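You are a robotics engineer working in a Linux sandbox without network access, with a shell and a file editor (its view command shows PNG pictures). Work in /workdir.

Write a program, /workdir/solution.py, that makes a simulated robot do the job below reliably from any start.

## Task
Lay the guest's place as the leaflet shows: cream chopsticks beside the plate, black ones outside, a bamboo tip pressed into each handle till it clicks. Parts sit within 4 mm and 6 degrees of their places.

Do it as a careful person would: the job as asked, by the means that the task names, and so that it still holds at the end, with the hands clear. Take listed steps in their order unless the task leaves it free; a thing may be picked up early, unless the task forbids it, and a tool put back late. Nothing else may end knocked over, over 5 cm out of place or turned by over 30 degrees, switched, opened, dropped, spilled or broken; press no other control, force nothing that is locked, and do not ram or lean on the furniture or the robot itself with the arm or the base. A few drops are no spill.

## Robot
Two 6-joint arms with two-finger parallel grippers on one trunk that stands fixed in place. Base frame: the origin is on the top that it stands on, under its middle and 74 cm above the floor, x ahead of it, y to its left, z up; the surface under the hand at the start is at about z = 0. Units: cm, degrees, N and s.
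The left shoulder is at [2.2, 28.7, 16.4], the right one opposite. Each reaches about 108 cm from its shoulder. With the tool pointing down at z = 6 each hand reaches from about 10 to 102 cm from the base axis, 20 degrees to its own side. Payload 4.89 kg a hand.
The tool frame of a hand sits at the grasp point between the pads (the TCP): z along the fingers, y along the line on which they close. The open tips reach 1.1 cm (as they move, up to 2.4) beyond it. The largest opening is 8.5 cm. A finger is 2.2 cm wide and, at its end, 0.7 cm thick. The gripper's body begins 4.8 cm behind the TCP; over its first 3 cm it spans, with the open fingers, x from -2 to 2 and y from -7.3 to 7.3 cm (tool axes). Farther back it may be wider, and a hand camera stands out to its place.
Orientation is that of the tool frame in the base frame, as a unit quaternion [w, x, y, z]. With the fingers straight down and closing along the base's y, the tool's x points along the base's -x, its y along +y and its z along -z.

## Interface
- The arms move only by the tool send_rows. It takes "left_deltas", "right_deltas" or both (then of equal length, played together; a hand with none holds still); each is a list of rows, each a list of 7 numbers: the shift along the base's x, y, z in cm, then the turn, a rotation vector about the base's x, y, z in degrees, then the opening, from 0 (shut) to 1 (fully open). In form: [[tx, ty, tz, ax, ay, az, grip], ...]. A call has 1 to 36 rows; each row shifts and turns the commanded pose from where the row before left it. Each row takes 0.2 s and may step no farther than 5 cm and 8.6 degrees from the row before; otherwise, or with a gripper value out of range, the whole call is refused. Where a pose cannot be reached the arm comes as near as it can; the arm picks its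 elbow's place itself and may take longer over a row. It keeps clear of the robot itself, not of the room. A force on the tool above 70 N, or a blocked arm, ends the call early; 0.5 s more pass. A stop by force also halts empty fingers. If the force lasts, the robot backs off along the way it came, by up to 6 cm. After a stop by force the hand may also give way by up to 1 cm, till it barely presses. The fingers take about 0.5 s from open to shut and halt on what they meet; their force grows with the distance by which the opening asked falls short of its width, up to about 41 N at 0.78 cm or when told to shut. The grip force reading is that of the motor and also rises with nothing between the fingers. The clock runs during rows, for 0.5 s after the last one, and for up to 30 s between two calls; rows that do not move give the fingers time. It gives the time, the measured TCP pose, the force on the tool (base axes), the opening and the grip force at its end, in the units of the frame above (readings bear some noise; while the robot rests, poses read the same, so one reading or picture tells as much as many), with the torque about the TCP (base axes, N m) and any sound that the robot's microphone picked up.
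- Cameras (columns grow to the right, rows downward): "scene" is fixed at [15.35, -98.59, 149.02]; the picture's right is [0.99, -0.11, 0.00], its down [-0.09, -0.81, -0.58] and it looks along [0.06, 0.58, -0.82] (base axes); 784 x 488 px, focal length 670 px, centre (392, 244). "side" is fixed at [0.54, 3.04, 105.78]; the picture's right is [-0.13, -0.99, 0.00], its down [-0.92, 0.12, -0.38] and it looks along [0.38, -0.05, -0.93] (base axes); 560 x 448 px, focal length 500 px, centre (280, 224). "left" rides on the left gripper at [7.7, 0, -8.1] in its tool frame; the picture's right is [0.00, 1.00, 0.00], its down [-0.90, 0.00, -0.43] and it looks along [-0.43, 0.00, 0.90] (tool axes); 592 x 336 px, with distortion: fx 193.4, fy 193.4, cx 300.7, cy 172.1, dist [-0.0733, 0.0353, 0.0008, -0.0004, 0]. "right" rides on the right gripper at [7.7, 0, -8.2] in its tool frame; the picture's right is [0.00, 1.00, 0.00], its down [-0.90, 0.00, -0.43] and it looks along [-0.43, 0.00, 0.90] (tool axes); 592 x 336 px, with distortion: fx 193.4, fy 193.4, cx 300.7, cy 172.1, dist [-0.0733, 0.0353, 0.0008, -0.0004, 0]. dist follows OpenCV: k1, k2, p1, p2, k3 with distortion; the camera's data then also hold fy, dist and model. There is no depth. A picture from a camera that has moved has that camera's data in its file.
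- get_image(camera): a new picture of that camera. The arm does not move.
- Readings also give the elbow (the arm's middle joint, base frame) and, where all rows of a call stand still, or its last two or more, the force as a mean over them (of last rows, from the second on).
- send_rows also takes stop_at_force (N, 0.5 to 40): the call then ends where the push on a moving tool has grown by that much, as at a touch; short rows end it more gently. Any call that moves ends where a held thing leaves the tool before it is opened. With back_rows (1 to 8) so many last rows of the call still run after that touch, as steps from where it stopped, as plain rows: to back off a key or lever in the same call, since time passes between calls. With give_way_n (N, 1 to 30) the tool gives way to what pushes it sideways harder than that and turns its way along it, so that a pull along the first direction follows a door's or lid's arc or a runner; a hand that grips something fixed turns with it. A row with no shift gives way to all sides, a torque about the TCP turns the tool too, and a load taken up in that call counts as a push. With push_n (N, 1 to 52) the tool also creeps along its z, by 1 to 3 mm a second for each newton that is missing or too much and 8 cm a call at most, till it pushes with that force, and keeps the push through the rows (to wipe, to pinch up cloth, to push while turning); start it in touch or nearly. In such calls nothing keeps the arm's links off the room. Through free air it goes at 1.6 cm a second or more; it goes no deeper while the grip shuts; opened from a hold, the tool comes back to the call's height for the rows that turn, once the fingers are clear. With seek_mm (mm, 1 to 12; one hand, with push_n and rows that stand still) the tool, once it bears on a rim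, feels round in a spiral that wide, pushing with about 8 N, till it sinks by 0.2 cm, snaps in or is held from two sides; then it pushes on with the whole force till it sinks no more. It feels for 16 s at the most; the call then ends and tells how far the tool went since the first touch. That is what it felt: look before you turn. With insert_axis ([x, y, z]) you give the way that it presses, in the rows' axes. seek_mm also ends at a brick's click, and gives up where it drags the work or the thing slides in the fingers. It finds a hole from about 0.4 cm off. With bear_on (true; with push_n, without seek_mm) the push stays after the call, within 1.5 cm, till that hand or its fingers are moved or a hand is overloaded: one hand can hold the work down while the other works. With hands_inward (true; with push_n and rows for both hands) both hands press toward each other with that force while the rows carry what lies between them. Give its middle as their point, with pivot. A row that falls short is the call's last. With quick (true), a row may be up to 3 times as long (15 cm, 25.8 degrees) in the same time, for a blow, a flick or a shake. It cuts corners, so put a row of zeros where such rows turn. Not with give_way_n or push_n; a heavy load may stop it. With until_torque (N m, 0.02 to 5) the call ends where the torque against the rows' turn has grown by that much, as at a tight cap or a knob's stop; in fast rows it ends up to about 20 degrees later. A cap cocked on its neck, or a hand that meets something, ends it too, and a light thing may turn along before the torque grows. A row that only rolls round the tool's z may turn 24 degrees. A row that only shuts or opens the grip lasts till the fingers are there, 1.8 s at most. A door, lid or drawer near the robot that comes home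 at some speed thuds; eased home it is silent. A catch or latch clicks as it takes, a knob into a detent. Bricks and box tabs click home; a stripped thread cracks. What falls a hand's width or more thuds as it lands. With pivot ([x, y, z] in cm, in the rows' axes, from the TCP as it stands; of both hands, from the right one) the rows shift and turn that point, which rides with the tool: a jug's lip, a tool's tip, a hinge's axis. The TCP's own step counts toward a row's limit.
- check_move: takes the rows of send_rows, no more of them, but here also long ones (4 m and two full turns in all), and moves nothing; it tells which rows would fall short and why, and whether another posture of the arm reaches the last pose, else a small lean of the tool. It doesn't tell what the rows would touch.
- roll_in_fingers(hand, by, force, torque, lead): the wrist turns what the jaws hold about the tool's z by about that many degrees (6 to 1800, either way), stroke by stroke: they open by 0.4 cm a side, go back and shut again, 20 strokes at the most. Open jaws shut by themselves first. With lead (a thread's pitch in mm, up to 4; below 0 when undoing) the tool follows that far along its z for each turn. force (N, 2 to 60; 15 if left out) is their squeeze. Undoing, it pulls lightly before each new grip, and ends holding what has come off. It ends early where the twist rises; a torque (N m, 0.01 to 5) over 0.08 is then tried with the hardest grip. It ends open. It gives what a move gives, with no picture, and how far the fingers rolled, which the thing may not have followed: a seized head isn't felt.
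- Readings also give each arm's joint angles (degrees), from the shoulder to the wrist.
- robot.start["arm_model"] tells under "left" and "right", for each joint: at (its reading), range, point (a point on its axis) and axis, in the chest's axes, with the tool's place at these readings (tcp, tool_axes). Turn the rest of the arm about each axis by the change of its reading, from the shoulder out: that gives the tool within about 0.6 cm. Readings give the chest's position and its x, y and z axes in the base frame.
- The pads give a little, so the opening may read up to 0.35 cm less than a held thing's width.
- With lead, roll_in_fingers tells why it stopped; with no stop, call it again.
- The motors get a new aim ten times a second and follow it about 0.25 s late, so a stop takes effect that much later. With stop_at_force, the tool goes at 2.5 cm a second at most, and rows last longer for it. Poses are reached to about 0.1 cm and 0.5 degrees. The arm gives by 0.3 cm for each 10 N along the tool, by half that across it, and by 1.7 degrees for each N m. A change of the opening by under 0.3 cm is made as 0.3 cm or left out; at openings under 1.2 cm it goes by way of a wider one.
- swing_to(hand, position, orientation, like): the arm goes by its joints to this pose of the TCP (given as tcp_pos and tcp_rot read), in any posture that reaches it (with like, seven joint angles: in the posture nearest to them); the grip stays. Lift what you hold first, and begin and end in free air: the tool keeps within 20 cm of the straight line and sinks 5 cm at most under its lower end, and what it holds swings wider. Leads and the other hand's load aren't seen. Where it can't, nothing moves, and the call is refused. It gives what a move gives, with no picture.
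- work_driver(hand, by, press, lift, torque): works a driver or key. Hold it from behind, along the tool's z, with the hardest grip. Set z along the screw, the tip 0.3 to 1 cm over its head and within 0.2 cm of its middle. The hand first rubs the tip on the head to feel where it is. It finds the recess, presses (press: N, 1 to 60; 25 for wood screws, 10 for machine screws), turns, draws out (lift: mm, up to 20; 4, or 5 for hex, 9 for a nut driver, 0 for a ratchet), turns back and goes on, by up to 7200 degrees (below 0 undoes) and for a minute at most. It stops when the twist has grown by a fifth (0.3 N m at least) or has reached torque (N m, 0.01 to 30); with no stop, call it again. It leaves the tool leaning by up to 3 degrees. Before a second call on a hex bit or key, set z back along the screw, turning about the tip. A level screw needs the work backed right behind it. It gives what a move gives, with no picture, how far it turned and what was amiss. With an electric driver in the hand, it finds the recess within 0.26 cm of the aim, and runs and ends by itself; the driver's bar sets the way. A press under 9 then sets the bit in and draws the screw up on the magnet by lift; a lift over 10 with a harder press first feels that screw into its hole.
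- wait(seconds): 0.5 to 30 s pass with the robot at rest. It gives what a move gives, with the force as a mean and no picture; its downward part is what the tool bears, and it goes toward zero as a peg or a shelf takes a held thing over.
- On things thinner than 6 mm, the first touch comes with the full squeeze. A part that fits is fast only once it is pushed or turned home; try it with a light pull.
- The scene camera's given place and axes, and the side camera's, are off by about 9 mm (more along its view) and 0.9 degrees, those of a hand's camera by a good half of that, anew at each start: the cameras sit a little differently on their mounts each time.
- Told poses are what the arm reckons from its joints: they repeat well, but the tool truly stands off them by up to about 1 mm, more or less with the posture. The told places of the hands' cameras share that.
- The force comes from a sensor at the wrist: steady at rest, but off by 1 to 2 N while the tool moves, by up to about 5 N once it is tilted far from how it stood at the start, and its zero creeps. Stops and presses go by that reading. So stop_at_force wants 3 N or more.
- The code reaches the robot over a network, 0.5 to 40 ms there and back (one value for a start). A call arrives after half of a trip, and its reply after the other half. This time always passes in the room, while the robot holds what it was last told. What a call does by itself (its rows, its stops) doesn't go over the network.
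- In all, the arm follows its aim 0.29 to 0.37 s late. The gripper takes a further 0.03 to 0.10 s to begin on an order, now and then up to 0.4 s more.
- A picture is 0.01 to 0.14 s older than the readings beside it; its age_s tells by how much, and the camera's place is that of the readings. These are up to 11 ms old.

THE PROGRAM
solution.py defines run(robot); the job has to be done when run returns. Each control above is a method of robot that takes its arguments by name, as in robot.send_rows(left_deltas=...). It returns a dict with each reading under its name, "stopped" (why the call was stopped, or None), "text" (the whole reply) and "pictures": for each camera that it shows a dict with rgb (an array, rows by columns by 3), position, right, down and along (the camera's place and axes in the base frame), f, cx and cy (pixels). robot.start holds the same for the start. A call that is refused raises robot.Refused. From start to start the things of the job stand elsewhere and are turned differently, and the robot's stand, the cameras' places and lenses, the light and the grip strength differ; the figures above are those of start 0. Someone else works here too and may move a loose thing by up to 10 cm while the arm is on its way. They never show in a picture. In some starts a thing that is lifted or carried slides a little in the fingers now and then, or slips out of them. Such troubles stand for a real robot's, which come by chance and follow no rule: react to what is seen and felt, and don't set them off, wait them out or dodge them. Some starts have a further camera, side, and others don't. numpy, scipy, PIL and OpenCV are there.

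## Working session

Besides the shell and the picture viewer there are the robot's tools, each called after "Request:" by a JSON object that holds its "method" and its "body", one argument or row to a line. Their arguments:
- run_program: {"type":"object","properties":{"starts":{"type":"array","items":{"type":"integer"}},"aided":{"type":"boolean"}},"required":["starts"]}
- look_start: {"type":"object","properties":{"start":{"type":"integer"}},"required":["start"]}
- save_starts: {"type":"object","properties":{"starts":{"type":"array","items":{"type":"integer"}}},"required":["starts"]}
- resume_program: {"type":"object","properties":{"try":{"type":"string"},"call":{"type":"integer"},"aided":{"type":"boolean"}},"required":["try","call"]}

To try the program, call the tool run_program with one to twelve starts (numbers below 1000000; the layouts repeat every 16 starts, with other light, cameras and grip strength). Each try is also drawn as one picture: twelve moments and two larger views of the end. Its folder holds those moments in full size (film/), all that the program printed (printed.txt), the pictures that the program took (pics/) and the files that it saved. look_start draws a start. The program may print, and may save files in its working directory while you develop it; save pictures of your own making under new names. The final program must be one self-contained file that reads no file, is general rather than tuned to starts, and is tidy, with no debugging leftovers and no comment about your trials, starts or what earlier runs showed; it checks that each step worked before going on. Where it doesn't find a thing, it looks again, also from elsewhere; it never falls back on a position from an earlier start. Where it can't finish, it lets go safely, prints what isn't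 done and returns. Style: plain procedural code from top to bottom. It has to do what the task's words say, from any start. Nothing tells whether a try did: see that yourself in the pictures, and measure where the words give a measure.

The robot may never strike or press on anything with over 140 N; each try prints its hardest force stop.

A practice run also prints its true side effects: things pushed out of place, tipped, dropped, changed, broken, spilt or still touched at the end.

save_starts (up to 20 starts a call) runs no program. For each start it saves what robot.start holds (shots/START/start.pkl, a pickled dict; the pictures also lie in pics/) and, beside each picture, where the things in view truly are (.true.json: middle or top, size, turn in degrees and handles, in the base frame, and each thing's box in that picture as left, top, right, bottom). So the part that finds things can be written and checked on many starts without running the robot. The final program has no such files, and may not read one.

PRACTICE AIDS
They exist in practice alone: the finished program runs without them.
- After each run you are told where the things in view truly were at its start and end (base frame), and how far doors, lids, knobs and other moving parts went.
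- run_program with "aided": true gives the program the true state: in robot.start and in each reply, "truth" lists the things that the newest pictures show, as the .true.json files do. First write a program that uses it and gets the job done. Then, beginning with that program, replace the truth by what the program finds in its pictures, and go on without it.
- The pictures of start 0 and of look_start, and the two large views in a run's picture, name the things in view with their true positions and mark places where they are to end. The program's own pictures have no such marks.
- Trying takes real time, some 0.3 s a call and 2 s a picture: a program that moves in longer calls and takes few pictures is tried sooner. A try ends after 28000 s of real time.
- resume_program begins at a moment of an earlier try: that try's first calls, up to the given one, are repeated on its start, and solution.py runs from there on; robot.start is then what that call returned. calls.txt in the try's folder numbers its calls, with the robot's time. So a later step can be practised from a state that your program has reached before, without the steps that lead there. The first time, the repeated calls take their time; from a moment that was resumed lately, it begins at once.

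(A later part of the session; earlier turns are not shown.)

```bash
cd /workdir/dev; cat p1_base.py p7_steps.py
```

```text
"""Lay a guest's place: chopstick rest, handles, bamboo tips, cup and plate, in the leaflet's order.

A hand pose is [x, y, z, yaw, tilt, lean] (cm, degrees). At zero angles the fingers point down, close
along y, and the camera sits behind them, looking towards +x. Tilt turns the hand about the line on
which it closes (its top goes forward), lean turns it sideways.
The place of a thing is [x, y, z, yaw, slope]. Board points are (u, v, height), as the guest sees them.
"""
from contextlib import suppress
from itertools import islice
from types import SimpleNamespace

import cv2
import numpy as np
from scipy import ndimage
from scipy.optimize import least_squares
from scipy.spatial.transform import Rotation

HANDS = ("left", "right")
SIDE = {"left": 1, "right": -1}
HOME = {"left": np.array([34.0, 35, 35, 0, 0, 0]), "right": np.array([30.0, -62, 30, 0, 0, 0])}
UP = np.array([0.0, 0.0, 1.0])
CAMERA = np.array([7.7, 0.0, -8.15])
JAWS = 8.5
FINGER_REACH = 2.43
FINGER_HALF = 1.1

BOARD_TOP = 1.0
BORDER_HALF = (16.36, 13.385)
PLATE_SPOT, PLATE_RING = (-7.76, -4.79), 7.3
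CUP_SPOT, CUP_RING = (-7.76, 8.18), 3.01
REST_SPOT, FRAME_HALF, FRAME_TOP = (8.2, 5.47), (6.415, 1.337), 0.285
LANES = (3.7, 6.3, 10.1, 12.7)
DASH_V, BUTT_V = -10.77, -10.5

ORIGIN = np.zeros(5)
STICK_SLOPE = 4.1
SEATED = 11.15
ENTERED = SEATED + 1.0
JOINING_HEIGHT = 2.15
TOLERANCE = 0.28
ROUNDS = 10
# Places for a hand's camera, sweep by sweep: ahead of the board's middle, out to the hand's side, height and yaw.
SWEEPS = ([(2, out, 30, 90) for out in (3, 13, 23, 33, 43)],
          [(ahead, out, 30, 0) for out in (7, 21, 35) for ahead in (-3, 8)],
          [(7, out, 25, 90) for out in (8, 18, 28, 38, 48)])
HANDLES = ("cream", "black")
STICKS = (*HANDLES, "tip")

# Half length, half width, half height and the radius of the rounding.
SHAPES = {"rest": (6.2, 1.1, 0.9, 0.0), "cream": (8.25, 0.45, 0.45, 0.0), "black": (8.25, 0.45, 0.45, 0.0),
          "tip": (4.33, 0.3, 0.3, 0.0), "cup": (0.0, 0.0, 2.6, 2.8), "plate": (0.0, 0.0, 1.2, 7.0)}
# The height of a part's middle on its tray, the jaws' opening round it and their width when they hold it.
STORED = {"rest": 1.4, "cream": 2.2, "black": 2.2, "tip": 2.0, "cup": 3.1, "plate": 1.7}
OPENING = {"rest": 3.2, "cream": 1.45, "black": 1.45, "tip": 1.35, "cup": 8.5, "plate": 1.6}
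GRIPPED = {"rest": 2.2, "cream": 0.9, "black": 0.9, "tip": 0.55, "cup": 5.5, "plate": 0.5}
# The evidence from which on a thing counts as found.
SURE = {"rest": 0.7, "cream": 0.7, "black": 0.5, "tip": 0.85, "cup": 0.8, "plate": 0.7}
RIMS = {"cup": (2.83, 2.49), "plate": (7.0,)}
# How far below its top a thing's rounded edges show.
ROUNDING = {"rest": 0.12, "cream": 0.13, "black": 0.13, "tip": 0.0, "cup": 0.07, "plate": 0.33}
FERRULE = 6.85
# Where a handle's colour is seen to end at its ferrule (along, height), and how many points stand for that edge.
FERRULE_EDGES = {"cream": (6.79, 0.57, 14), "black": (6.87, 0.37, 4)}
TIP_RADII = ((-3.12, -3.08, 4.3), (0.215, 0.29, 0.16))
NOTCH_EDGES = (1.11, 2.69, 3.71, 5.29)
REST_PROFILE = ((0.3, 0.9), (0.8, 0.9), (1.9, 0.1), (3.0, 0.9), (3.4, 0.9), (4.5, 0.1), (5.6, 0.9))

# Colours, as logarithms against the table's grey: red and blue over green, their spread, and the
# brightness at which a likeness begins and at which it is full.
COLOURS = {"rest": (-0.19, -0.09, 0.15, -1.4, -0.6), "cream": (0.05, -0.08, 0.17, -0.5, 0.5),
           "black": (0.0, 0.0, 0.14, 0.5, -0.7), "tip": (0.14, -0.33, 0.2, -0.9, -0.1),
           "cup": (0.03, -0.09, 0.17, -0.9, 0.3), "plate": (0.03, -0.09, 0.17, -0.9, 0.3),
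           "board": (1.4, -0.1, 0.8, -3.0, -2.5)}

# What a fit to the gold lines may change of the board's place (5 numbers) and the camera's mount (6).
FREE_BOARD = np.eye(11)[[0, 1, 3]]
FREE_BOTH = np.vstack([FREE_BOARD, np.eye(11)[5:]])
FREE_CAMERA = 0.1 * np.eye(11)[5:]
PROFILE = np.arange(-18, 18.01, 0.25)
CELL = 0.25
GROUND = np.stack(np.meshgrid(np.arange(0, 72, CELL), np.arange(-66, 66, CELL), [0.0], indexing="ij"), -1)[:, :, 0]


class Setback(Exception):
    """Something is not as expected: the hands let go and the table is looked over again."""


# ---------------------------------------------------------------- geometry

def wrap(angle, period=360.0):
    return (angle + period / 2) % period - period / 2


def heading(yaw, slope=0.0):
    yaw, slope = np.radians([yaw, slope])
    return np.array([np.cos(yaw) * np.cos(slope), np.sin(yaw) * np.cos(slope), np.sin(slope)])


def bearing(vector):
    return np.degrees(np.arctan2(vector[1], vector[0]))


def thing_axes(place):
    """Columns: along the thing, to its left, up."""
    along, left = heading(place[3], place[4]), heading(place[3] + 90)
    return np.column_stack([along, left, np.cross(along, left)])


def to_base(place, points):
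    return np.asarray(points, float) @ thing_axes(place).T + place[:3]


def to_thing(place, points):
    return (np.asarray(points, float) - place[:3]) @ thing_axes(place)


def tool_axes(pose):
    return Rotation.from_euler("ZYX", pose[3:], degrees=True).as_matrix() * [-1, 1, -1]


def pose_of(position, axes):
    return np.r_[position, Rotation.from_matrix(axes * [-1, 1, -1]).as_euler("ZYX", degrees=True)]


def carried(pose, start, end):
    """The hand pose that brings a thing, held at that pose, from one place to another."""
    return pose_of(to_base(end, to_thing(start, pose[:3])), thing_axes(end) @ thing_axes(start).T @ tool_axes(pose))


def riding(place, start, end):
    """Where a held thing is once the hand has gone from one pose to another."""
    turn = tool_axes(end) @ tool_axes(start).T
    along = turn @ thing_axes(place)[:, 0]
    return np.r_[end[:3] + turn @ (place[:3] - start[:3]), bearing(along), np.degrees(np.arcsin(along[2]))]


def moved(pose, shift):
    return np.r_[pose[:3] + shift, pose[3:]]


def backed(pose, distance):
    return moved(pose, -distance * tool_axes(pose)[:, 2])


def displaced(place, along=0.0, left=0.0, up=0.0, yaw=0.0, slope=0.0):
    return np.r_[to_base(place, [along, left, up]), place[3] + yaw, place[4] + slope]


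def turned_about(place):
    return np.r_[place[:3], place[3] + 180, -place[4]]


def camera_pose(point, yaw, tilt):
    """The pose that has the hand's camera at the point."""
    pose = np.r_[point, yaw, tilt, 0.0]
    return moved(pose, -tool_axes(pose) @ CAMERA)


# ---------------------------------------------------------------- motion

def reading(job, hand, name):
    return np.array(job.reply[f"{hand}_{name}"], float)


def measured_pose(job, hand):
    w, x, y, z = reading(job, hand, "tcp_rot")
    return unwound(hand, pose_of(reading(job, hand, "tcp_pos"), Rotation.from_quat([x, y, z, w]).as_matrix()))


def shoulder(hand):
    return np.array([6.0, 42.0 * SIDE[hand], 16.4])


def arm_heading(hand, pose):
    """The direction in which the arm stretches from its base for this pose."""
    wrist = backed(pose, 24.2)[:3] - shoulder(hand)
    return bearing(wrist) + SIDE[hand] * np.degrees(np.arcsin(min(1.0, 13.4 / np.hypot(*wrist[:2]))))


def wrist_joints(hand, pose):
    """The arm's last three joints, from the hand inwards."""
    sideways = heading(arm_heading(hand, pose) + 90)
    link = np.cross(tool_axes(pose)[:, 2], sideways)
    return np.cumsum([backed(pose, 24.2)[:3], -10.0 * link / np.linalg.norm(link), 12.7 * SIDE[hand] * sideways], 0)


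def unwound(hand, pose):
    """The same pose, with the yaw that the last joint reaches without passing its stop."""
    middle = arm_heading(hand, pose)
    return np.r_[pose[:3], middle + wrap(pose[3] - middle), pose[4:]]


def rows_through(start, poses, grip, step, turn):
    rows = []
    for pose in poses:
        change = pose - start
        count = max(1, int(np.ceil(max(np.linalg.norm(change[:3]) / step, np.linalg.norm(change[3:]) / turn))))
        for k in range(count):
            before, after = (tool_axes(start + change * j / count) for j in (k, k + 1))
            rows.append([*change[:3] / count, *Rotation.from_matrix(after @ before.T).as_rotvec(degrees=True), grip])
        start = pose
    return [[float(value) for value in row] for row in rows]


def send(job, hand, rows, **options):
    """Plays the rows. True if they were cut short."""
    try:
        job.reply = job.robot.send_rows(**{f"{hand}_deltas": rows}, **options)
    except job.robot.Refused as refusal:
        raise Setback(f"a move of the {hand} hand was refused") from refusal
    job.heard_click |= "snap" in job.reply["text"] or "click" in job.reply["text"]
    if job.reply["stopped"]:
        job.aim = {each: measured_pose(job, each) for each in HANDS}
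    return bool(job.reply["stopped"])


def go(job, hand, *poses, step=4.0, turn=7.0, **options):
    """Moves through the poses in free air."""
    poses = [unwound(hand, pose) for pose in poses]
    rows = rows_through(job.aim[hand], poses, job.grip[hand], step, turn)
    stopped = any(send(job, hand, rows[k:k + 36], **options) for k in range(0, len(rows), 36))
    job.aim[hand] = measured_pose(job, hand)
    miss = job.aim[hand] - poses[-1]
    if stopped or np.linalg.norm(miss[:3]) > 0.7 or np.abs(miss[3:]).max() > 3:
        raise Setback(f"the {hand} hand was held up on its way")
    job.aim[hand] = poses[-1] + miss / 2


def feel(job, hand, shift, force, step=0.1):
    """Shifts the hand slowly, till the push on it has grown by the force. True at such a touch."""
    rows = rows_through(job.aim[hand], [moved(job.aim[hand], shift)], job.grip[hand], max(step, np.linalg.norm(shift) / 35), 1)
    touched = send(job, hand, rows, stop_at_force=force)
    job.aim[hand] = measured_pose(job, hand)
    return touched


def set_jaws(job, hand, width):
    if job.grip[hand] != width / JAWS:
        job.grip[hand] = width / JAWS
        send(job, hand, [[0.0] * 6 + [job.grip[hand]]])


def reachable(job, **paths):
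    """Whether the arms can follow these paths, one hand after the other, and keep clear of each other."""
    rows = {hand: rows_through(job.aim[hand], [unwound(hand, pose) for pose in path], job.grip[hand], 100.0, 60.0)
            for hand, path in paths.items()}
    turns = {f"{hand}_deltas": [row if mover == hand else [0.0] * 6 + [job.grip[hand]] for mover in rows for row in rows[mover]]
             for hand in rows}
    try:
        return "every row is in reach" in job.robot.check_move(**turns)["text"]
    except job.robot.Refused:
        return False


# ---------------------------------------------------------------- cameras

def look(job, hand):
    """A picture from the hand's camera, placed by the hand's own pose so that the two agree."""
    job.reply = {**job.reply, **job.robot.get_image(camera=hand)}
    picture, pose = job.reply["pictures"][hand], measured_pose(job, hand)
    view = SimpleNamespace(hand=hand, rgb=picture["rgb"].astype(np.float32), grey=job.grey[hand], layers={}, tcp=pose[:3],
                           told_at=pose[:3] + tool_axes(pose) @ CAMERA, jaws=float(reading(job, hand, "width")),
                           told_axes=Rotation.from_matrix([picture["right"], picture["down"], picture["along"]]).as_matrix(),
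                           focal=np.array([picture["f"], picture.get("fy", picture["f"])]),
                           centre=np.array([picture["cx"], picture["cy"]]), dist=picture.get("dist", np.zeros(5)),
                           screen=hand_balls(other(hand), job.aim[other(hand)], reading(job, other(hand), "width")))
    return mounted(view, job.mount[hand])


def mounted(view, mount):
    """The view, corrected for how the camera sits on its mount (shift and turn in its own axes)."""
    view.at = view.told_at + mount[:3] @ view.told_axes
    view.axes = Rotation.from_rotvec(mount[3:], degrees=True).as_matrix() @ view.told_axes
    return view


def project(view, points):
    local = (points - view.at) @ view.axes.T
    depth = np.maximum(local[..., 2], 0.1)
    x, y = np.clip(local[..., 0] / depth, -2.2, 2.2), np.clip(local[..., 1] / depth, -2.2, 2.2)
    k1, k2, p1, p2, k3 = view.dist
    r2 = x * x + y * y
    radial = 1 + r2 * (k1 + r2 * (k2 + r2 * k3))
    bent = [x * radial + 2 * p1 * x * y + p2 * (r2 + 2 * x * x), y * radial + p1 * (r2 + 2 * y * y) + 2 * p2 * x * y]
    return np.stack(bent, -1) * view.focal + view.centre


def sample(image, pixels):
    flat = pixels.reshape(len(pixels), -1, 2).astype(np.float32)
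    values = cv2.remap(image, flat, None, cv2.INTER_LINEAR, borderMode=cv2.BORDER_REPLICATE)
    return values.reshape(pixels.shape[:-1] + image.shape[2:]).astype(np.float32)


# ---------------------------------------------------------------- taking and laying

def holds(job, hand, part):
    return abs(reading(job, hand, "width") - GRIPPED[part.kind]) < 0.3


def take(job, hand, part, grasp):
    """Looks at the part from close by, grips it and checks the grip."""
    travel(job, hand, backed(carried(grasp, ORIGIN, part.place), 4.5))
    views = [look(job, hand)]
    part.place = sight(views, part.kind, part.place, (2.5, 1.0, 0, 5, 0))
    if part.kind == "tip" and facing(views, part.kind, part.place) < 0:
        raise Setback(f"the {part.name} lies the other way round")
    pose = carried(grasp, ORIGIN, part.place)
    go(job, hand, backed(pose, 4.0))
    if feel(job, hand, (pose - job.aim[hand])[:3], 5.0, step=0.2):
        short = np.linalg.norm((pose - job.aim[hand])[:3])
        go(job, hand, backed(job.aim[hand], 0.12 if short < 1.2 else 3.0), step=0.3)
        if short >= 1.2:
            raise Setback(f"something is in the way to the {part.name}")
    if part.kind == "plate":  # it sags in the fingers and comes down a little nearer to them
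        part.place = displaced(part.place, *0.23 * grasp[:2] / np.hypot(*grasp[:2]))
    job.load[hand] = SimpleNamespace(part=part, pose=measured_pose(job, hand), home=part.place)
    set_jaws(job, hand, 0.0)
    if not holds(job, hand, part):
        raise Setback(f"the fingers did not get the {part.name}")


def sight_load(job, hand, views, slack):
    """Sees how the part sits in the fingers now, as far as there are views of it."""
    load, pose = job.load[hand], measured_pose(job, hand)
    if not holds(job, hand, load.part):
        raise Setback(f"the {load.part.name} has slipped")
    load.part.place, load.pose = riding(load.part.place, load.pose, pose), pose
    if views:
        load.part.place = sight(views, load.part.kind, load.part.place, slack)


def release(job, hand):
    """Opens the fingers and draws them off the part."""
    load, job.load[hand] = job.load[hand], None
    load.part.place = riding(load.part.place, load.pose, measured_pose(job, hand))
    set_jaws(job, hand, OPENING[load.part.kind])
    go(job, hand, backed(job.aim[hand], 4.5), step=0.7)


def set_down(job, hand, part, spot, turn=0.0, slide=2.5):
    """Lines the held part up above its place and lowers it till it stands; the rest has to sink into its frame.

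    The fingers hide too much of the cup and the plate to see how they sit.
    """
    load = job.load[hand]
    for _ in range(4):
        views = [] if part.kind in RIMS else [look(job, hand)]
        for view in views:
            sight_board(job, view)
        sight_load(job, hand, views, (slide, 0.3, 0, 0.5, 0))
        goal = target(job, spot, turn)
        pose = carried(load.pose, part.place, goal)
        go(job, hand, np.r_[pose[:2], job.aim[hand][2], pose[3:]], step=0.5, turn=2.0)
        feel(job, hand, (pose[2] - 0.7 - job.aim[hand][2]) * UP, 3.0)
        if part.kind == "rest" and 0.22 < job.aim[hand][2] - pose[2] < 0.8:
            send(job, hand, [[0.0] * 6 + [job.grip[hand]]] * 2, push_n=8, seek_mm=3, insert_axis=[0, 0, -1])
            job.aim[hand] = measured_pose(job, hand)
        if part.kind != "rest" or job.aim[hand][2] - pose[2] < 0.22:
            release(job, hand)
            part.place[[2, 4]] = goal[[2, 4]]
            job.covered.add(part.kind)
            return
        go(job, hand, moved(job.aim[hand], 1.5 * UP), step=0.5)
    raise Setback(f"the {part.name} does not settle in its place")


def carry(job, part, spot):
    """Brings the part to a spot on the board. Gives the hand that did it."""
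    hand, grasp, turn = plan_carry(job, part, spot)
    take(job, hand, part, grasp)
    go(job, hand, moved(job.aim[hand], 2 * UP), step=0.5)
    above = unwound(hand, moved(carried(job.load[hand].pose, part.place, target(job, spot, turn)), 2 * UP))
    if np.hypot(*(above - job.aim[hand])[:2]) > 1.5 or abs(above[3] - job.aim[hand][3]) > 10:
        travel(job, hand, above)
    set_down(job, hand, part, spot, turn)
    return hand


def lay(job, part):
    for tolerance in (0.2, 0.24, TOLERANCE, TOLERANCE):
        if inspect(job, carry(job, part, part.goal), part, tolerance):
            return
    raise Setback(f"the {part.name} does not stay in its place")


# ---------------------------------------------------------------- joining

def look_from_aside(job, hand, handle):
    """A view of the handle's mouth from the side, which shows how high the other hand holds the tip."""
    near = np.sign(to_thing(handle.place, shoulder(hand))[1])
    points = [to_base(handle.place, [along, 13 * side, 14]) for along in (0, -4, -8) for side in (near, -near)]
    poses = [camera_pose(point, handle.place[3], -10) for point in points]
    return look_from(job, hand, [pose for pose in poses if reachable(job, **{hand: [moved(pose, 5 * UP), pose]})])


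def enter(job, hand, tip, rise):
    """Slides the tip's peg into the handle, as far as it goes lightly, aiming that much above the mouth.
    True if it went in; if not, draws it back."""
    load, handle = job.load[hand], tip.mate
    axis = thing_axes(handle.place)[:, 0]
    go(job, hand, *(carried(load.pose, tip.place, displaced(handle.place, SEATED + gap, up=rise)) for gap in (3.2, 1.85)), step=0.5, turn=2.0)
    touched = feel(job, hand, -2.0 * axis, 8)
    for each in HANDS:
        sight_load(job, each, [], None)
    distance = to_thing(handle.place, tip.place[:3])[0]
    if job.heard_click or touched and distance < ENTERED:
        return True
    feel(job, hand, (SEATED + 3.6 - distance) * axis, 40, step=0.3)
    return False


def press_home(job, hand, tip, push):
    """Lets go of the tip and pushes on its point with the shut fingers, as a grip would slide before the click."""
    axis = thing_axes(tip.mate.place)[:, 0]
    tip.place, job.load[hand] = displaced(tip.mate.place, to_thing(tip.mate.place, tip.place[:3])[0]), None
    set_jaws(job, hand, OPENING["tip"])
    go(job, hand, carried(push, ORIGIN, tip.place), step=0.7, turn=3.0)
    set_jaws(job, hand, 0.0)
    for force in (16, 21):
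        feel(job, hand, -3.0 * axis, force)
        if job.heard_click:
            break
    tip.clicked = job.heard_click
    feel(job, hand, 1.2 * axis, 40, step=0.3)
    go(job, hand, backed(job.aim[hand], 4.5), step=1.0)
    if not tip.clicked:
        raise Setback(f"the {tip.name} does not click home")


def join(job, tip):
    """One hand holds the handle just clear of where it lies while the other presses the tip into it."""
    handle = tip.mate
    spot, hand, grasp, push, hold = plan_joining(job, tip)
    helper = other(hand)
    if spot is not handle.goal:
        carry(job, handle, spot)
        park(job, helper)
        set_jaws(job, hand, OPENING["tip"])
        set_jaws(job, helper, OPENING[handle.kind])
    take(job, hand, tip, grasp)
    go(job, hand, moved(job.aim[hand], 2 * UP), step=0.5)
    travel(job, hand, carried(job.load[hand].pose, tip.place, displaced(joining_place(job, spot), SEATED + 3.6, up=0.5)))
    for rise in (0.0, 0.0, 0.2, -0.2):
        aside = look_from_aside(job, helper, handle)
        take(job, helper, handle, hold)
        go(job, helper, moved(job.aim[helper], (joining_place(job, spot) - target(job, spot))[:3]), step=0.15)
        view = look(job, hand)
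        sight_board(job, view)
        for each in (view, aside):
            fit_board([each], job.board, job.mount[each.hand], job.covered, FREE_CAMERA)
        sight_load(job, hand, [view, aside], (2.0, 0.3, 1.6, 0, 10))
        sight_load(job, helper, [view], (0.8, 0.5, 0, 1.5, 0))
        job.heard_click = False
        if enter(job, hand, tip, rise):
            press_home(job, hand, tip, push)
        set_down(job, helper, handle, spot, slide=0.0)
        if tip.clicked:
            park(job, helper)
            return None if inspect(job, hand, handle, 0.24) else lay(job, handle)
    raise Setback(f"the {tip.name} does not go into its handle")


def let_go(job):
    """Puts down what the hands hold, where it came from if they can get there, and lifts them."""
    for hand in sorted(HANDS, key=lambda hand: not (job.load[hand] and job.load[hand].part.kind == "tip")):
        load = job.load[hand]
        if load and holds(job, hand, load.part):
            home = carried(load.pose, load.part.place, load.home)
            if np.hypot(*(job.aim[hand] - home)[:2]) > 1.0:
                path = way_to(job, hand, moved(home, 2 * UP))
                if path:
                    go(job, hand, *path, step=2.0, turn=5.0)
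            feel(job, hand, min(home[2] - 1.0 - job.aim[hand][2], -0.3) * UP, 3.0)
        if load:
            release(job, hand)
    for hand in HANDS:
        if job.aim[hand][2] < 14:
            go(job, hand, backed(job.aim[hand], 14 - job.aim[hand][2]), step=2.0)


# ---------------------------------------------------------------- the job

def new_part(name, kind, goal, mate=None):
    return SimpleNamespace(name=name, kind=kind, goal=goal, mate=mate, place=None, clicked=False, done=False, setbacks=0)


def list_parts():
    """The parts in the leaflet's order, each with its place on the board."""
    handles = [new_part(f"{kind} handle {k + 1}", kind, (u, BUTT_V + 8.3, 1.04, 90, STICK_SLOPE))
               for k, (kind, u) in enumerate(zip(("cream", "cream", "black", "black"), LANES))]
    tips = [new_part(f"tip {k + 1}", "tip", (u, BUTT_V + 8.3 + SEATED, 1.85, 90, STICK_SLOPE), handles[k])
            for k, u in enumerate(LANES)]
    for tip in tips:
        tip.mate.mate = tip
    return [new_part("chopstick rest", "rest", (*REST_SPOT, 0.9, 0, 0)), *handles, *tips,
            new_part("cup", "cup", (*CUP_SPOT, 2.6, 0, 0)), new_part("plate", "plate", (*PLATE_SPOT, 1.2, 0, 0))]


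def work(job):
    """Looks the table over and does what is still to do. True if there was nothing."""
    let_go(job)
    survey(job)
    undone = [part for part in job.parts if not part.done]
    for part in undone:
        try:
            if not part.clicked:
                (join if part.kind == "tip" else lay)(job, part)
        except Setback:
            part.setbacks += 1
            raise
        part.done = True
    return not undone


def run(robot):
    job = SimpleNamespace(robot=robot, reply=robot.start, parts=list_parts(), board=None, covered=set(), fixtures=[], table=None,
                          heard_click=False, aim={}, grip=dict.fromkeys(HANDS, 1.0), load=dict.fromkeys(HANDS),
                          mount=dict.fromkeys(HANDS, np.zeros(6)), grey=dict.fromkeys(HANDS, np.full(3, 110.0)))
    for hand in HANDS:
        job.aim[hand] = measured_pose(job, hand)
    for hand in HANDS:
        raised = np.r_[job.aim[hand][:2], max(job.aim[hand][2], 35.0), job.aim[hand][3:]]
        with suppress(Setback):
            go(job, hand, raised, np.r_[38.0, raised[1:]])
    for _ in range(ROUNDS):
        try:
            if work(job):
                break
        except Setback as setback:
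            print(f"Setback: {setback}.")
    try:
        let_go(job)
        for hand in HANDS:
            park(job, hand)
    except Setback as setback:
        print(f"Setback: {setback}.")
    undone = [part.name for part in job.parts if not part.done]
    print("Not done: " + ", ".join(undone) + "." if undone else "The place is laid.")
```

Request:
{"method": "run_program", "body": {
  "starts": [5,6,9,12,8,11,13,15],
  "aided": true
}}

```text
start 5: the program ran to its end; ended at 735 s after 483 calls; force stops 0; side effects: none; picture: runs/028_start5/film.png
truly, at the start (base frame, cm): lacquer place board middle [33.0, 2.5, 0.7], turned -91.0 degrees; chopstick rest middle [20.5, 37.2, 1.4], turned -87.0 degrees; bone plate middle [37.6, 34.9, 1.7], turned -87.0 degrees; handleless cup middle [25.9, 26.5, 3.1], turned -87.0 degrees; cream chopstick handle middle [27.2, -21.0, 2.2], turned -90.0 degrees; cream chopstick handle middle [27.2, -26.0, 2.2], turned -90.0 degrees; black chopstick handle middle [27.2, -31.0, 2.2], turned -90.0 degrees; black chopstick handle middle [27.2, -36.0, 2.2], turned -90.0 degrees; bamboo tip middle [42.3, -21.0, 2.0], turned -90.0 degrees; bamboo tip middle [42.3, -26.0, 2.0], turned -90.0 degrees; bamboo tip middle [42.3, -30.9, 2.0], turned -90.0 degrees; bamboo tip middle [42.3, -36.0, 2.0], turned -90.0 degrees; place setting leaflet middle [61.0, 1.5, 13.3], turned -90.0 degrees; chopstick tray middle [33.1, -28.5, 1.1], turned -90.0 degrees; china tray middle [31.6, 34.6, 0.7], turned -87.0 degrees
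truly, at the end (base frame, cm): lacquer place board middle [33.0, 2.4, 0.7], turned -91.0 degrees; chopstick rest middle [38.4, -5.9, 1.9], turned -91.0 degrees; bone plate middle [28.3, 10.5, 2.2], turned -18.0 degrees; handleless cup middle [41.3, 10.0, 3.6], turned -86.0 degrees; cream chopstick handle middle [30.8, -1.2, 2.0], turned -91.0 degrees; cream chopstick handle middle [30.6, -3.8, 2.0], turned -91.0 degrees; black chopstick handle middle [30.7, -7.6, 2.0], turned -91.0 degrees; black chopstick handle middle [30.7, -10.2, 2.0], turned -91.0 degrees; bamboo tip middle [41.9, -1.4, 2.8], turned -90.0 degrees; bamboo tip middle [41.7, -4.0, 2.7], turned -90.0 degrees; bamboo tip middle [41.8, -7.8, 2.8], turned -93.0 degrees; bamboo tip middle [41.8, -10.5, 2.8], turned -90.0 degrees; china tray middle [31.6, 34.6, 0.7], turned -87.0 degrees; red napkin middle [51.5, -83.8, 2.3], its own corners [[47.6, -81.2, 0.1], [51.3, -93.6, 0.1], [55.9, -82.3, 3.9], [54.9, -72.1, 0.4]], 18% lying open; chopstick tray middle [33.1, -28.6, 1.1], turned -90.0 degrees
The place is laid.
errors [0.11 0.1  0.09 0.13 0.19 0.11 0.21 0.13 0.14 0.05 0.25]
calls {'send_rows': 261, 'check_move': 135, 'get_image': 87} real 1292 cpu 65

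start 6: the program ran to its end; ended at 749 s after 501 calls; force stops 0; side effects: none; picture: runs/028_start6/film.png
truly, at the start (base frame, cm): lacquer place board middle [37.2, 3.3, 0.7], turned -94.0 degrees; chopstick rest middle [25.7, 41.5, 1.4], turned -88.0 degrees; bone plate middle [42.8, 39.1, 1.7], turned -88.0 degrees; handleless cup middle [31.0, 30.8, 3.1], turned -88.0 degrees; cream chopstick handle middle [32.1, -21.8, 2.2], turned -90.0 degrees; cream chopstick handle middle [32.1, -26.8, 2.2], turned -90.0 degrees; black chopstick handle middle [32.1, -31.8, 2.2], turned -90.0 degrees; black chopstick handle middle [32.1, -36.8, 2.2], turned -90.0 degrees; bamboo tip middle [47.2, -21.8, 2.0], turned -90.0 degrees; bamboo tip middle [47.2, -26.8, 2.0], turned -90.0 degrees; bamboo tip middle [47.2, -31.7, 2.0], turned -90.0 degrees; bamboo tip middle [47.2, -36.8, 2.0], turned -90.0 degrees; place setting leaflet middle [63.6, 3.5, 13.3], turned -90.0 degrees; chopstick tray middle [38.0, -29.3, 1.1], turned -90.0 degrees
truly, at the end (base frame, cm): lacquer place board middle [37.2, 3.3, 0.7], turned -94.0 degrees; chopstick rest middle [42.2, -5.2, 1.9], turned -94.0 degrees; bone plate middle [32.9, 11.3, 2.2], turned 59.0 degrees; handleless cup middle [45.8, 10.6, 3.6], turned -85.0 degrees; cream chopstick handle middle [34.9, -0.3, 2.0], turned -94.0 degrees; cream chopstick handle middle [34.5, -2.9, 2.0], turned -93.0 degrees; black chopstick handle middle [34.3, -6.6, 2.0], turned -94.0 degrees; black chopstick handle middle [34.2, -9.2, 2.0], turned -94.0 degrees; bamboo tip middle [46.0, -1.0, 2.8], turned -92.0 degrees; bamboo tip middle [45.6, -3.6, 2.7], turned -92.0 degrees; bamboo tip middle [45.4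, -7.4, 2.8], turned -95.0 degrees; bamboo tip middle [45.3, -9.9, 2.8], turned -92.0 degrees; china tray middle [36.8, 38.8, 0.7], turned -88.0 degrees; red napkin middle [56.5, -83.8, 2.3], its own corners [[52.6, -81.2, 0.1], [56.3, -93.6, 0.1], [60.9, -82.3, 3.9], [59.9, -72.1, 0.4]], 18% lying open; chopstick tray middle [38.0, -29.2, 1.1], turned -90.0 degrees
The place is laid.
errors [0.08 0.15 0.12 0.08 0.05 0.12 0.2  0.11 0.07 0.1  0.06]
calls {'send_rows': 276, 'check_move': 136, 'get_image': 89} real 1257 cpu 59

start 9: the program ran to its end; ended at 775 s after 542 calls; force stops 0; side effects: none; picture: runs/028_start9/film.png
truly, at the start (base frame, cm): lacquer place board middle [32.6, 8.5, 0.7], turned -90.0 degrees; chopstick rest middle [23.6, 48.5, 1.4], turned -96.0 degrees; bone plate middle [40.2, 43.5, 1.7], turned -96.0 degrees; handleless cup middle [27.2, 37.0, 3.1], turned -96.0 degrees; cream chopstick handle middle [25.0, -16.4, 2.2], turned -93.0 degrees; cream chopstick handle middle [24.8, -21.4, 2.2], turned -93.0 degrees; black chopstick handle middle [24.5, -26.4, 2.2], turned -93.0 degrees; black chopstick handle middle [24.3, -31.4, 2.2], turned -93.0 degrees; bamboo tip middle [40.1, -17.2, 2.0], turned -93.0 degrees; bamboo tip middle [39.9, -22.2, 2.0], turned -93.0 degrees; bamboo tip middle [39.6, -27.1, 2.0], turned -93.0 degrees; bamboo tip middle [39.4, -32.2, 2.0], turned -93.0 degrees; place setting leaflet middle [59.2, 3.3, 13.3], turned -87.0 degrees; chopstick tray middle [30.6, -24.2, 1.1], turned -93.0 degrees; china tray middle [34.2, 44.1, 0.7], turned -96.0 degrees
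truly, at the end (base frame, cm): lacquer place board middle [32.6, 8.5, 0.7], turned -90.0 degrees; chopstick rest middle [38.2, 0.3, 1.9], turned -90.0 degrees; bone plate middle [27.8, 16.3, 2.2], turned -162.0 degrees; handleless cup middle [40.9, 16.3, 3.6], turned -96.0 degrees; cream chopstick handle middle [30.5, 4.7, 2.0], turned -90.0 degrees; cream chopstick handle middle [30.3, 2.2, 2.0], turned -90.0 degrees; black chopstick handle middle [30.3, -1.7, 2.0], turned -90.0 degrees; black chopstick handle middle [30.3, -4.2, 2.0], turned -90.0 degrees; bamboo tip middle [41.6, 4.7, 2.8], turned -89.0 degrees; bamboo tip middle [41.5, 2.1, 2.7], turned -89.0 degrees; bamboo tip middle [41.4, -1.7, 2.7], turned -92.0 degrees; bamboo tip middle [41.4, -4.2, 2.7], turned -89.0 degrees; china tray middle [34.2, 44.1, 0.7], turned -96.0 degrees; red napkin middle [51.5, -78.9, 2.3], its own corners [[47.6, -76.2, 0.1], [51.3, -88.6, 0.1], [55.8, -77.3, 3.9], [54.8, -67.1, 0.4]], 18% lying open
The place is laid.
errors [0.14 0.15 0.1  0.14 0.09 0.11 0.18 0.22 0.2  0.12 0.04]
calls {'send_rows': 288, 'check_move': 151, 'get_image': 103} real 1289 cpu 59

start 12: the program ran to its end; ended at 327 s after 339 calls; force stops 0; side effects: none; picture: runs/028_start12/film.png
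truly, at the start (base frame, cm): lacquer place board middle [32.2, 3.3, 0.7], turned -90.0 degrees; chopstick rest middle [19.8, 43.7, 1.4], turned -91.0 degrees; bone plate middle [36.8, 40.2, 1.7], turned -91.0 degrees; handleless cup middle [24.4, 32.6, 3.1], turned -91.0 degrees; cream chopstick handle middle [24.5, -22.0, 2.2], turned -88.0 degrees; cream chopstick handle middle [24.7, -27.0, 2.2], turned -88.0 degrees; black chopstick handle middle [24.9, -32.0, 2.2], turned -88.0 degrees; black chopstick handle middle [25.0, -37.0, 2.2], turned -88.0 degrees; bamboo tip middle [39.6, -21.6, 2.0], turned -88.0 degrees; bamboo tip middle [39.8, -26.6, 2.0], turned -88.0 degrees; bamboo tip middle [39.9, -31.5, 2.0], turned -88.0 degrees; bamboo tip middle [40.1, -36.6, 2.0], turned -88.0 degrees; place setting leaflet middle [59.0, -2.0, 13.3], turned -87.0 degrees
truly, at the end (base frame, cm): lacquer place board middle [32.2, 3.3, 0.7], turned -90.0 degrees; chopstick rest middle [18.8, 43.9, 1.4], turned -99.0 degrees; bone plate middle [36.8, 40.2, 1.7], turned -91.0 degrees; handleless cup middle [26.1, 38.8, 3.1], turned -97.0 degrees; cream chopstick handle middle [24.5, -22.0, 2.2], turned -88.0 degrees; cream chopstick handle middle [24.7, -27.0, 2.2], turned -88.0 degrees; black chopstick handle middle [24.9, -32.0, 2.2], turned -88.0 degrees; black chopstick handle middle [25.0, -37.0, 2.2], turned -88.0 degrees; bamboo tip middle [39.6, -21.6, 2.0], turned -88.0 degrees; bamboo tip middle [39.8, -26.6, 2.0], turned -88.0 degrees; bamboo tip middle [39.9, -31.5, 2.0], turned -88.0 degrees; bamboo tip middle [40.1, -36.6, 2.0], turned -88.0 degrees; china tray middle [30.8, 40.3, 0.7], turned -91.0 degrees; red napkin middle [51.5, -83.9, 2.3],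 its own corners [[47.6, -81.2, 0.1], [51.3, -93.6, 0.1], [55.8, -82.3, 3.9], [54.8, -72.1, 0.4]], 18% lying open; chopstick tray middle [30.7, -29.4, 1.1], turned -88.0 degrees
Setback: the fingers did not get the chopstick rest.
Setback: no hand can take the chopstick rest.
Setback: no hand can take the chopstick rest.
Setback: no hand can take the chopstick rest.
Setback: no hand can take the chopstick rest.
Not done: chopstick rest, cream handle 1, cream handle 2, black handle 3, black handle 4, tip 1, tip 2, tip 3, tip 4, cup, plate.
errors [52.34 22.3  19.78 25.71 23.16 21.18 18.59 14.81 12.23 31.31 30.55]
calls {'send_rows': 107, 'check_move': 166, 'get_image': 66} real 663 cpu 65

start 8: the program ran to its end; ended at 629 s after 443 calls; force stops 0; side effects: none; picture: runs/028_start8/film.png
truly, at the start (base frame, cm): lacquer place board middle [32.6, 3.8, 0.7], turned -88.0 degrees; chopstick rest middle [23.8, 43.0, 1.4], turned -90.0 degrees; bone plate middle [40.8, 39.8, 1.7], turned -90.0 degrees; handleless cup middle [28.6, 32.0, 3.1], turned -90.0 degrees; cream chopstick handle middle [26.9, -21.6, 2.2], turned -93.0 degrees; cream chopstick handle middle [26.7, -26.6, 2.2], turned -93.0 degrees; black chopstick handle middle [26.5, -31.6, 2.2], turned -93.0 degrees; black chopstick handle middle [26.2, -36.6, 2.2], turned -93.0 degrees; bamboo tip middle [42.0, -22.4, 2.0], turned -93.0 degrees; bamboo tip middle [41.8, -27.4, 2.0], turned -93.0 degrees; bamboo tip middle [41.6, -32.3, 2.0], turned -93.0 degrees; bamboo tip middle [41.3, -37.3, 2.0], turned -93.0 degrees; place setting leaflet middle [59.7, 2.0, 13.3], turned -92.0 degrees; chopstick tray middle [32.5, -29.4, 1.1], turned -93.0 degrees; china tray middle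 [34.8, 39.8, 0.7], turned -90.0 degrees
truly, at the end (base frame, cm): lacquer place board middle [32.6, 3.8, 0.7], turned -88.0 degrees; chopstick rest middle [38.4, -4.3, 1.9], turned -88.0 degrees; bone plate middle [27.6, 11.5, 2.2], turned 37.0 degrees; handleless cup middle [40.6, 11.9, 3.6], turned -81.0 degrees; cream chopstick handle middle [30.5, 0.0, 2.0], turned -89.0 degrees; cream chopstick handle middle [30.4, -2.6, 2.0], turned -89.0 degrees; black chopstick handle middle [30.7, -6.5, 2.0], turned -88.0 degrees; black chopstick handle middle [30.7, -9.0, 2.0], turned -89.0 degrees; bamboo tip middle [41.6, 0.3, 2.7], turned -87.0 degrees; bamboo tip middle [41.5, -2.3, 2.7], turned -87.0 degrees; bamboo tip middle [41.8, -6.2, 2.8], turned -90.0 degrees; bamboo tip middle [41.8, -8.8, 2.7], turned -87.0 degrees; china tray middle [34.8, 39.8, 0.7], turned -90.0 degrees; red napkin middle [51.5, -83.8, 2.3], its own corners [[47.6, -81.2, 0.1], [51.3, -93.6, 0.1], [55.9, -82.3, 3.9], [54.9, -72.1, 0.4]], 18% lying open; chopstick tray middle [32.5, -29.4, 1.1], turned -93.0 degrees
The place is laid.
errors [0.13 0.06 0.17 0.16 0.07 0.16 0.26 0.14 0.21 0.13 0.07]
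calls {'send_rows': 242, 'check_move': 124, 'get_image': 77} real 1168 cpu 57

start 11: the program ran to its end; ended at 639 s after 441 calls; force stops 0; side effects: none; picture: runs/028_start11/film.png
truly, at the start (base frame, cm): lacquer place board middle [32.3, 3.3, 0.7], turned -89.0 degrees; chopstick rest middle [23.7, 41.2, 1.4], turned -83.0 degrees; bone plate middle [41.0, 40.1, 1.7], turned -83.0 degrees; handleless cup middle [29.8, 30.9, 3.1], turned -83.0 degrees; cream chopstick handle middle [27.1, -21.0, 2.2], turned -90.0 degrees; cream chopstick handle middle [27.1, -26.0, 2.2], turned -90.0 degrees; black chopstick handle middle [27.1, -31.0, 2.2], turned -90.0 degrees; black chopstick handle middle [27.1, -36.0, 2.2], turned -90.0 degrees; bamboo tip middle [42.3, -21.0, 2.0], turned -90.0 degrees; bamboo tip middle [42.3, -26.0, 2.0], turned -90.0 degrees; bamboo tip middle [42.3, -31.0, 2.0], turned -90.0 degrees; bamboo tip middle [42.3, -36.0, 2.0], turned -90.0 degrees; place setting leaflet middle [61.3, -0.3, 13.3], turned -91.0 degrees; chopstick tray middle [33.1, -28.5, 1.1], turned -90.0 degrees; china tray middle [35.0, 39.4, 0.7], turned -83.0 degrees
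truly, at the end (base frame, cm): lacquer place board middle [32.3, 3.3, 0.7], turned -89.0 degrees; chopstick rest middle [37.9, -4.9, 1.9], turned -89.0 degrees; bone plate middle [27.4, 11.0, 2.2], turned -9.0 degrees; handleless cup middle [40.3, 11.1, 3.6], turned -81.0 degrees; cream chopstick handle middle [29.9, -0.5, 2.0], turned -89.0 degrees; cream chopstick handle middle [30.0, -3.1, 2.0], turned -89.0 degrees; black chopstick handle middle [30.1, -6.9, 2.0], turned -90.0 degrees; black chopstick handle middle [30.2, -9.5, 2.0], turned -89.0 degrees; bamboo tip middle [41.0, -0.4, 2.7], turned -88.0 degrees; bamboo tip middle [41.1, -2.9, 2.7], turned -88.0 degrees; bamboo tip middle [41.2, -6.8, 2.7], turned -91.0 degrees; bamboo tip middle [41.4, -9.4, 2.8], turned -88.0 degrees; china tray middle [35.0, 39.4, 0.7], turned -83.0 degrees; red napkin middle [51.5, -83.9, 2.3], its own corners [[47.6, -81.2, 0.1], [51.3, -93.6, 0.1], [55.8, -82.3, 3.9], [54.8, -72.1, 0.4]], 18% lying open; chopstick tray middle [33.1, -28.5, 1.1], turned -90.0 degrees
The place is laid.
errors [0.08 0.26 0.2  0.15 0.11 0.35 0.28 0.26 0.13 0.1  0.01]
calls {'send_rows': 241, 'check_move': 123, 'get_image': 77} real 1110 cpu 54

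start 13: the program ran to its end; ended at 639 s after 480 calls; force stops 0; side effects: none; picture: runs/028_start13/film.png
truly, at the start (base frame, cm): lacquer place board middle [32.6, 3.5, 0.7], turned -90.0 degrees; chopstick rest middle [19.5, 38.9, 1.4], turned -89.0 degrees; bone plate middle [36.6, 36.1, 1.7], turned -89.0 degrees; handleless cup middle [24.6, 28.0, 3.1], turned -89.0 degrees; cream chopstick handle middle [27.1, -21.0, 2.2], turned -90.0 degrees; cream chopstick handle middle [27.1, -26.0, 2.2], turned -90.0 degrees; black chopstick handle middle [27.1, -31.0, 2.2], turned -90.0 degrees; black chopstick handle middle [27.1, -36.0, 2.2], turned -90.0 degrees; bamboo tip middle [42.3, -21.0, 2.0], turned -90.0 degrees; bamboo tip middle [42.3, -26.0, 2.0], turned -90.0 degrees; bamboo tip middle [42.3, -31.0, 2.0], turned -90.0 degrees; bamboo tip middle [42.3, -36.0, 2.0], turned -90.0 degrees; place setting leaflet middle [59.5, 4.3, 13.3], turned -90.0 degrees; chopstick tray middle [33.1, -28.5, 1.1], turned -90.0 degrees; china tray middle [30.6, 36.0, 0.7], turned -89.0 degrees
truly, at the end (base frame, cm): lacquer place board middle [32.6, 3.5, 0.7], turned -90.0 degrees; chopstick rest middle [38.2, -4.7, 1.9], turned -90.0 degrees; bone plate middle [27.9, 11.4, 2.2], turned 57.0 degrees; handleless cup middle [40.8, 11.3, 3.6], turned -89.0 degrees; cream chopstick handle middle [30.3, -0.2, 2.0], turned -90.0 degrees; cream chopstick handle middle [30.4, -2.8, 2.0], turned -90.0 degrees; black chopstick handle middle [30.4, -6.6, 2.0], turned -90.0 degrees; black chopstick handle middle [30.4, -9.2, 2.0], turned -90.0 degrees; bamboo tip middle [41.4, -0.2, 2.7], turned -89.0 degrees; bamboo tip middle [41.5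, -2.8, 2.7], turned -89.0 degrees; bamboo tip middle [41.5, -6.6, 2.8], turned -92.0 degrees; bamboo tip middle [41.5, -9.3, 2.8], turned -89.0 degrees; china tray middle [30.6, 36.0, 0.7], turned -89.0 degrees; red napkin middle [51.5, -83.9, 2.3], its own corners [[47.6, -81.2, 0.1], [51.3, -93.6, 0.1], [55.8, -82.3, 3.9], [54.8, -72.1, 0.4]], 18% lying open; chopstick tray middle [33.1, -28.5, 1.1], turned -90.0 degrees
The place is laid.
errors [0.16 0.1  0.05 0.05 0.06 0.21 0.16 0.06 0.09 0.07 0.14]
calls {'send_rows': 234, 'check_move': 172, 'get_image': 74} real 1199 cpu 54

start 15: the program ran to its end; ended at 633 s after 474 calls; force stops 0; side effects: none; picture: runs/028_start15/film.png
truly, at the start (base frame, cm): lacquer place board middle [32.9, 4.4, 0.7], turned -88.0 degrees; chopstick rest middle [23.2, 43.2, 1.4], turned -96.0 degrees; bone plate middle [39.8, 38.3, 1.7], turned -96.0 degrees; handleless cup middle [26.8, 31.8, 3.1], turned -96.0 degrees; cream chopstick handle middle [24.5, -22.3, 2.2], turned -86.0 degrees; cream chopstick handle middle [24.8, -27.3, 2.2], turned -86.0 degrees; black chopstick handle middle [25.1, -32.3, 2.2], turned -86.0 degrees; black chopstick handle middle [25.5, -37.3, 2.2], turned -86.0 degrees; bamboo tip middle [39.5, -21.3, 2.0], turned -86.0 degrees; bamboo tip middle [39.9, -26.3, 2.0], turned -86.0 degrees; bamboo tip middle [40.2, -31.2, 2.0], turned -86.0 degrees; bamboo tip middle [40.5, -36.3, 2.0], turned -86.0 degrees; place setting leaflet middle [60.7, -0.3, 13.3], turned -90.0 degrees; china tray middle [33.8, 38.9, 0.7], turned -96.0 degrees; chopstick tray middle [30.9, -29.4, 1.1], turned -86.0 degrees
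truly, at the end (base frame, cm): lacquer place board middle [32.9, 4.4, 0.7], turned -88.0 degrees; chopstick rest middle [38.7, -3.6, 1.9], turned -88.0 degrees; bone plate middle [27.9, 12.2, 2.2], turned -29.0 degrees; handleless cup middle [40.7, 12.6, 3.6], turned -97.0 degrees; cream chopstick handle middle [30.9, 0.7, 2.0], turned -88.0 degrees; cream chopstick handle middle [30.9, -2.0, 2.0], turned -88.0 degrees; black chopstick handle middle [31.1, -5.8, 2.0], turned -88.0 degrees; black chopstick handle middle [31.1, -8.4, 2.0], turned -88.0 degrees; bamboo tip middle [42.0, 1.0, 2.8], turned -87.0 degrees; bamboo tip middle [42.0, -1.7, 2.8], turned -87.0 degrees; bamboo tip middle [42.2, -5.4, 2.8], turned -90.0 degrees; bamboo tip middle [42.2, -8.0, 2.8], turned -87.0 degrees; china tray middle [33.8, 38.9, 0.7], turned -96.0 degrees; red napkin middle [51.5, -83.8, 2.3], its own corners [[47.6, -81.2, 0.1], [51.3, -93.6, 0.1], [55.9, -82.3, 3.9], [54.9, -72.1, 0.4]], 18% lying open; chopstick tray middle [30.9, -29.5, 1.1], turned -86.0 degrees
The place is laid.
errors [0.08 0.11 0.05 0.09 0.05 0.06 0.11 0.06 0.07 0.22 0.2 ]
calls {'send_rows': 231, 'check_move': 169, 'get_image': 74} real 1128 cpu 53
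```

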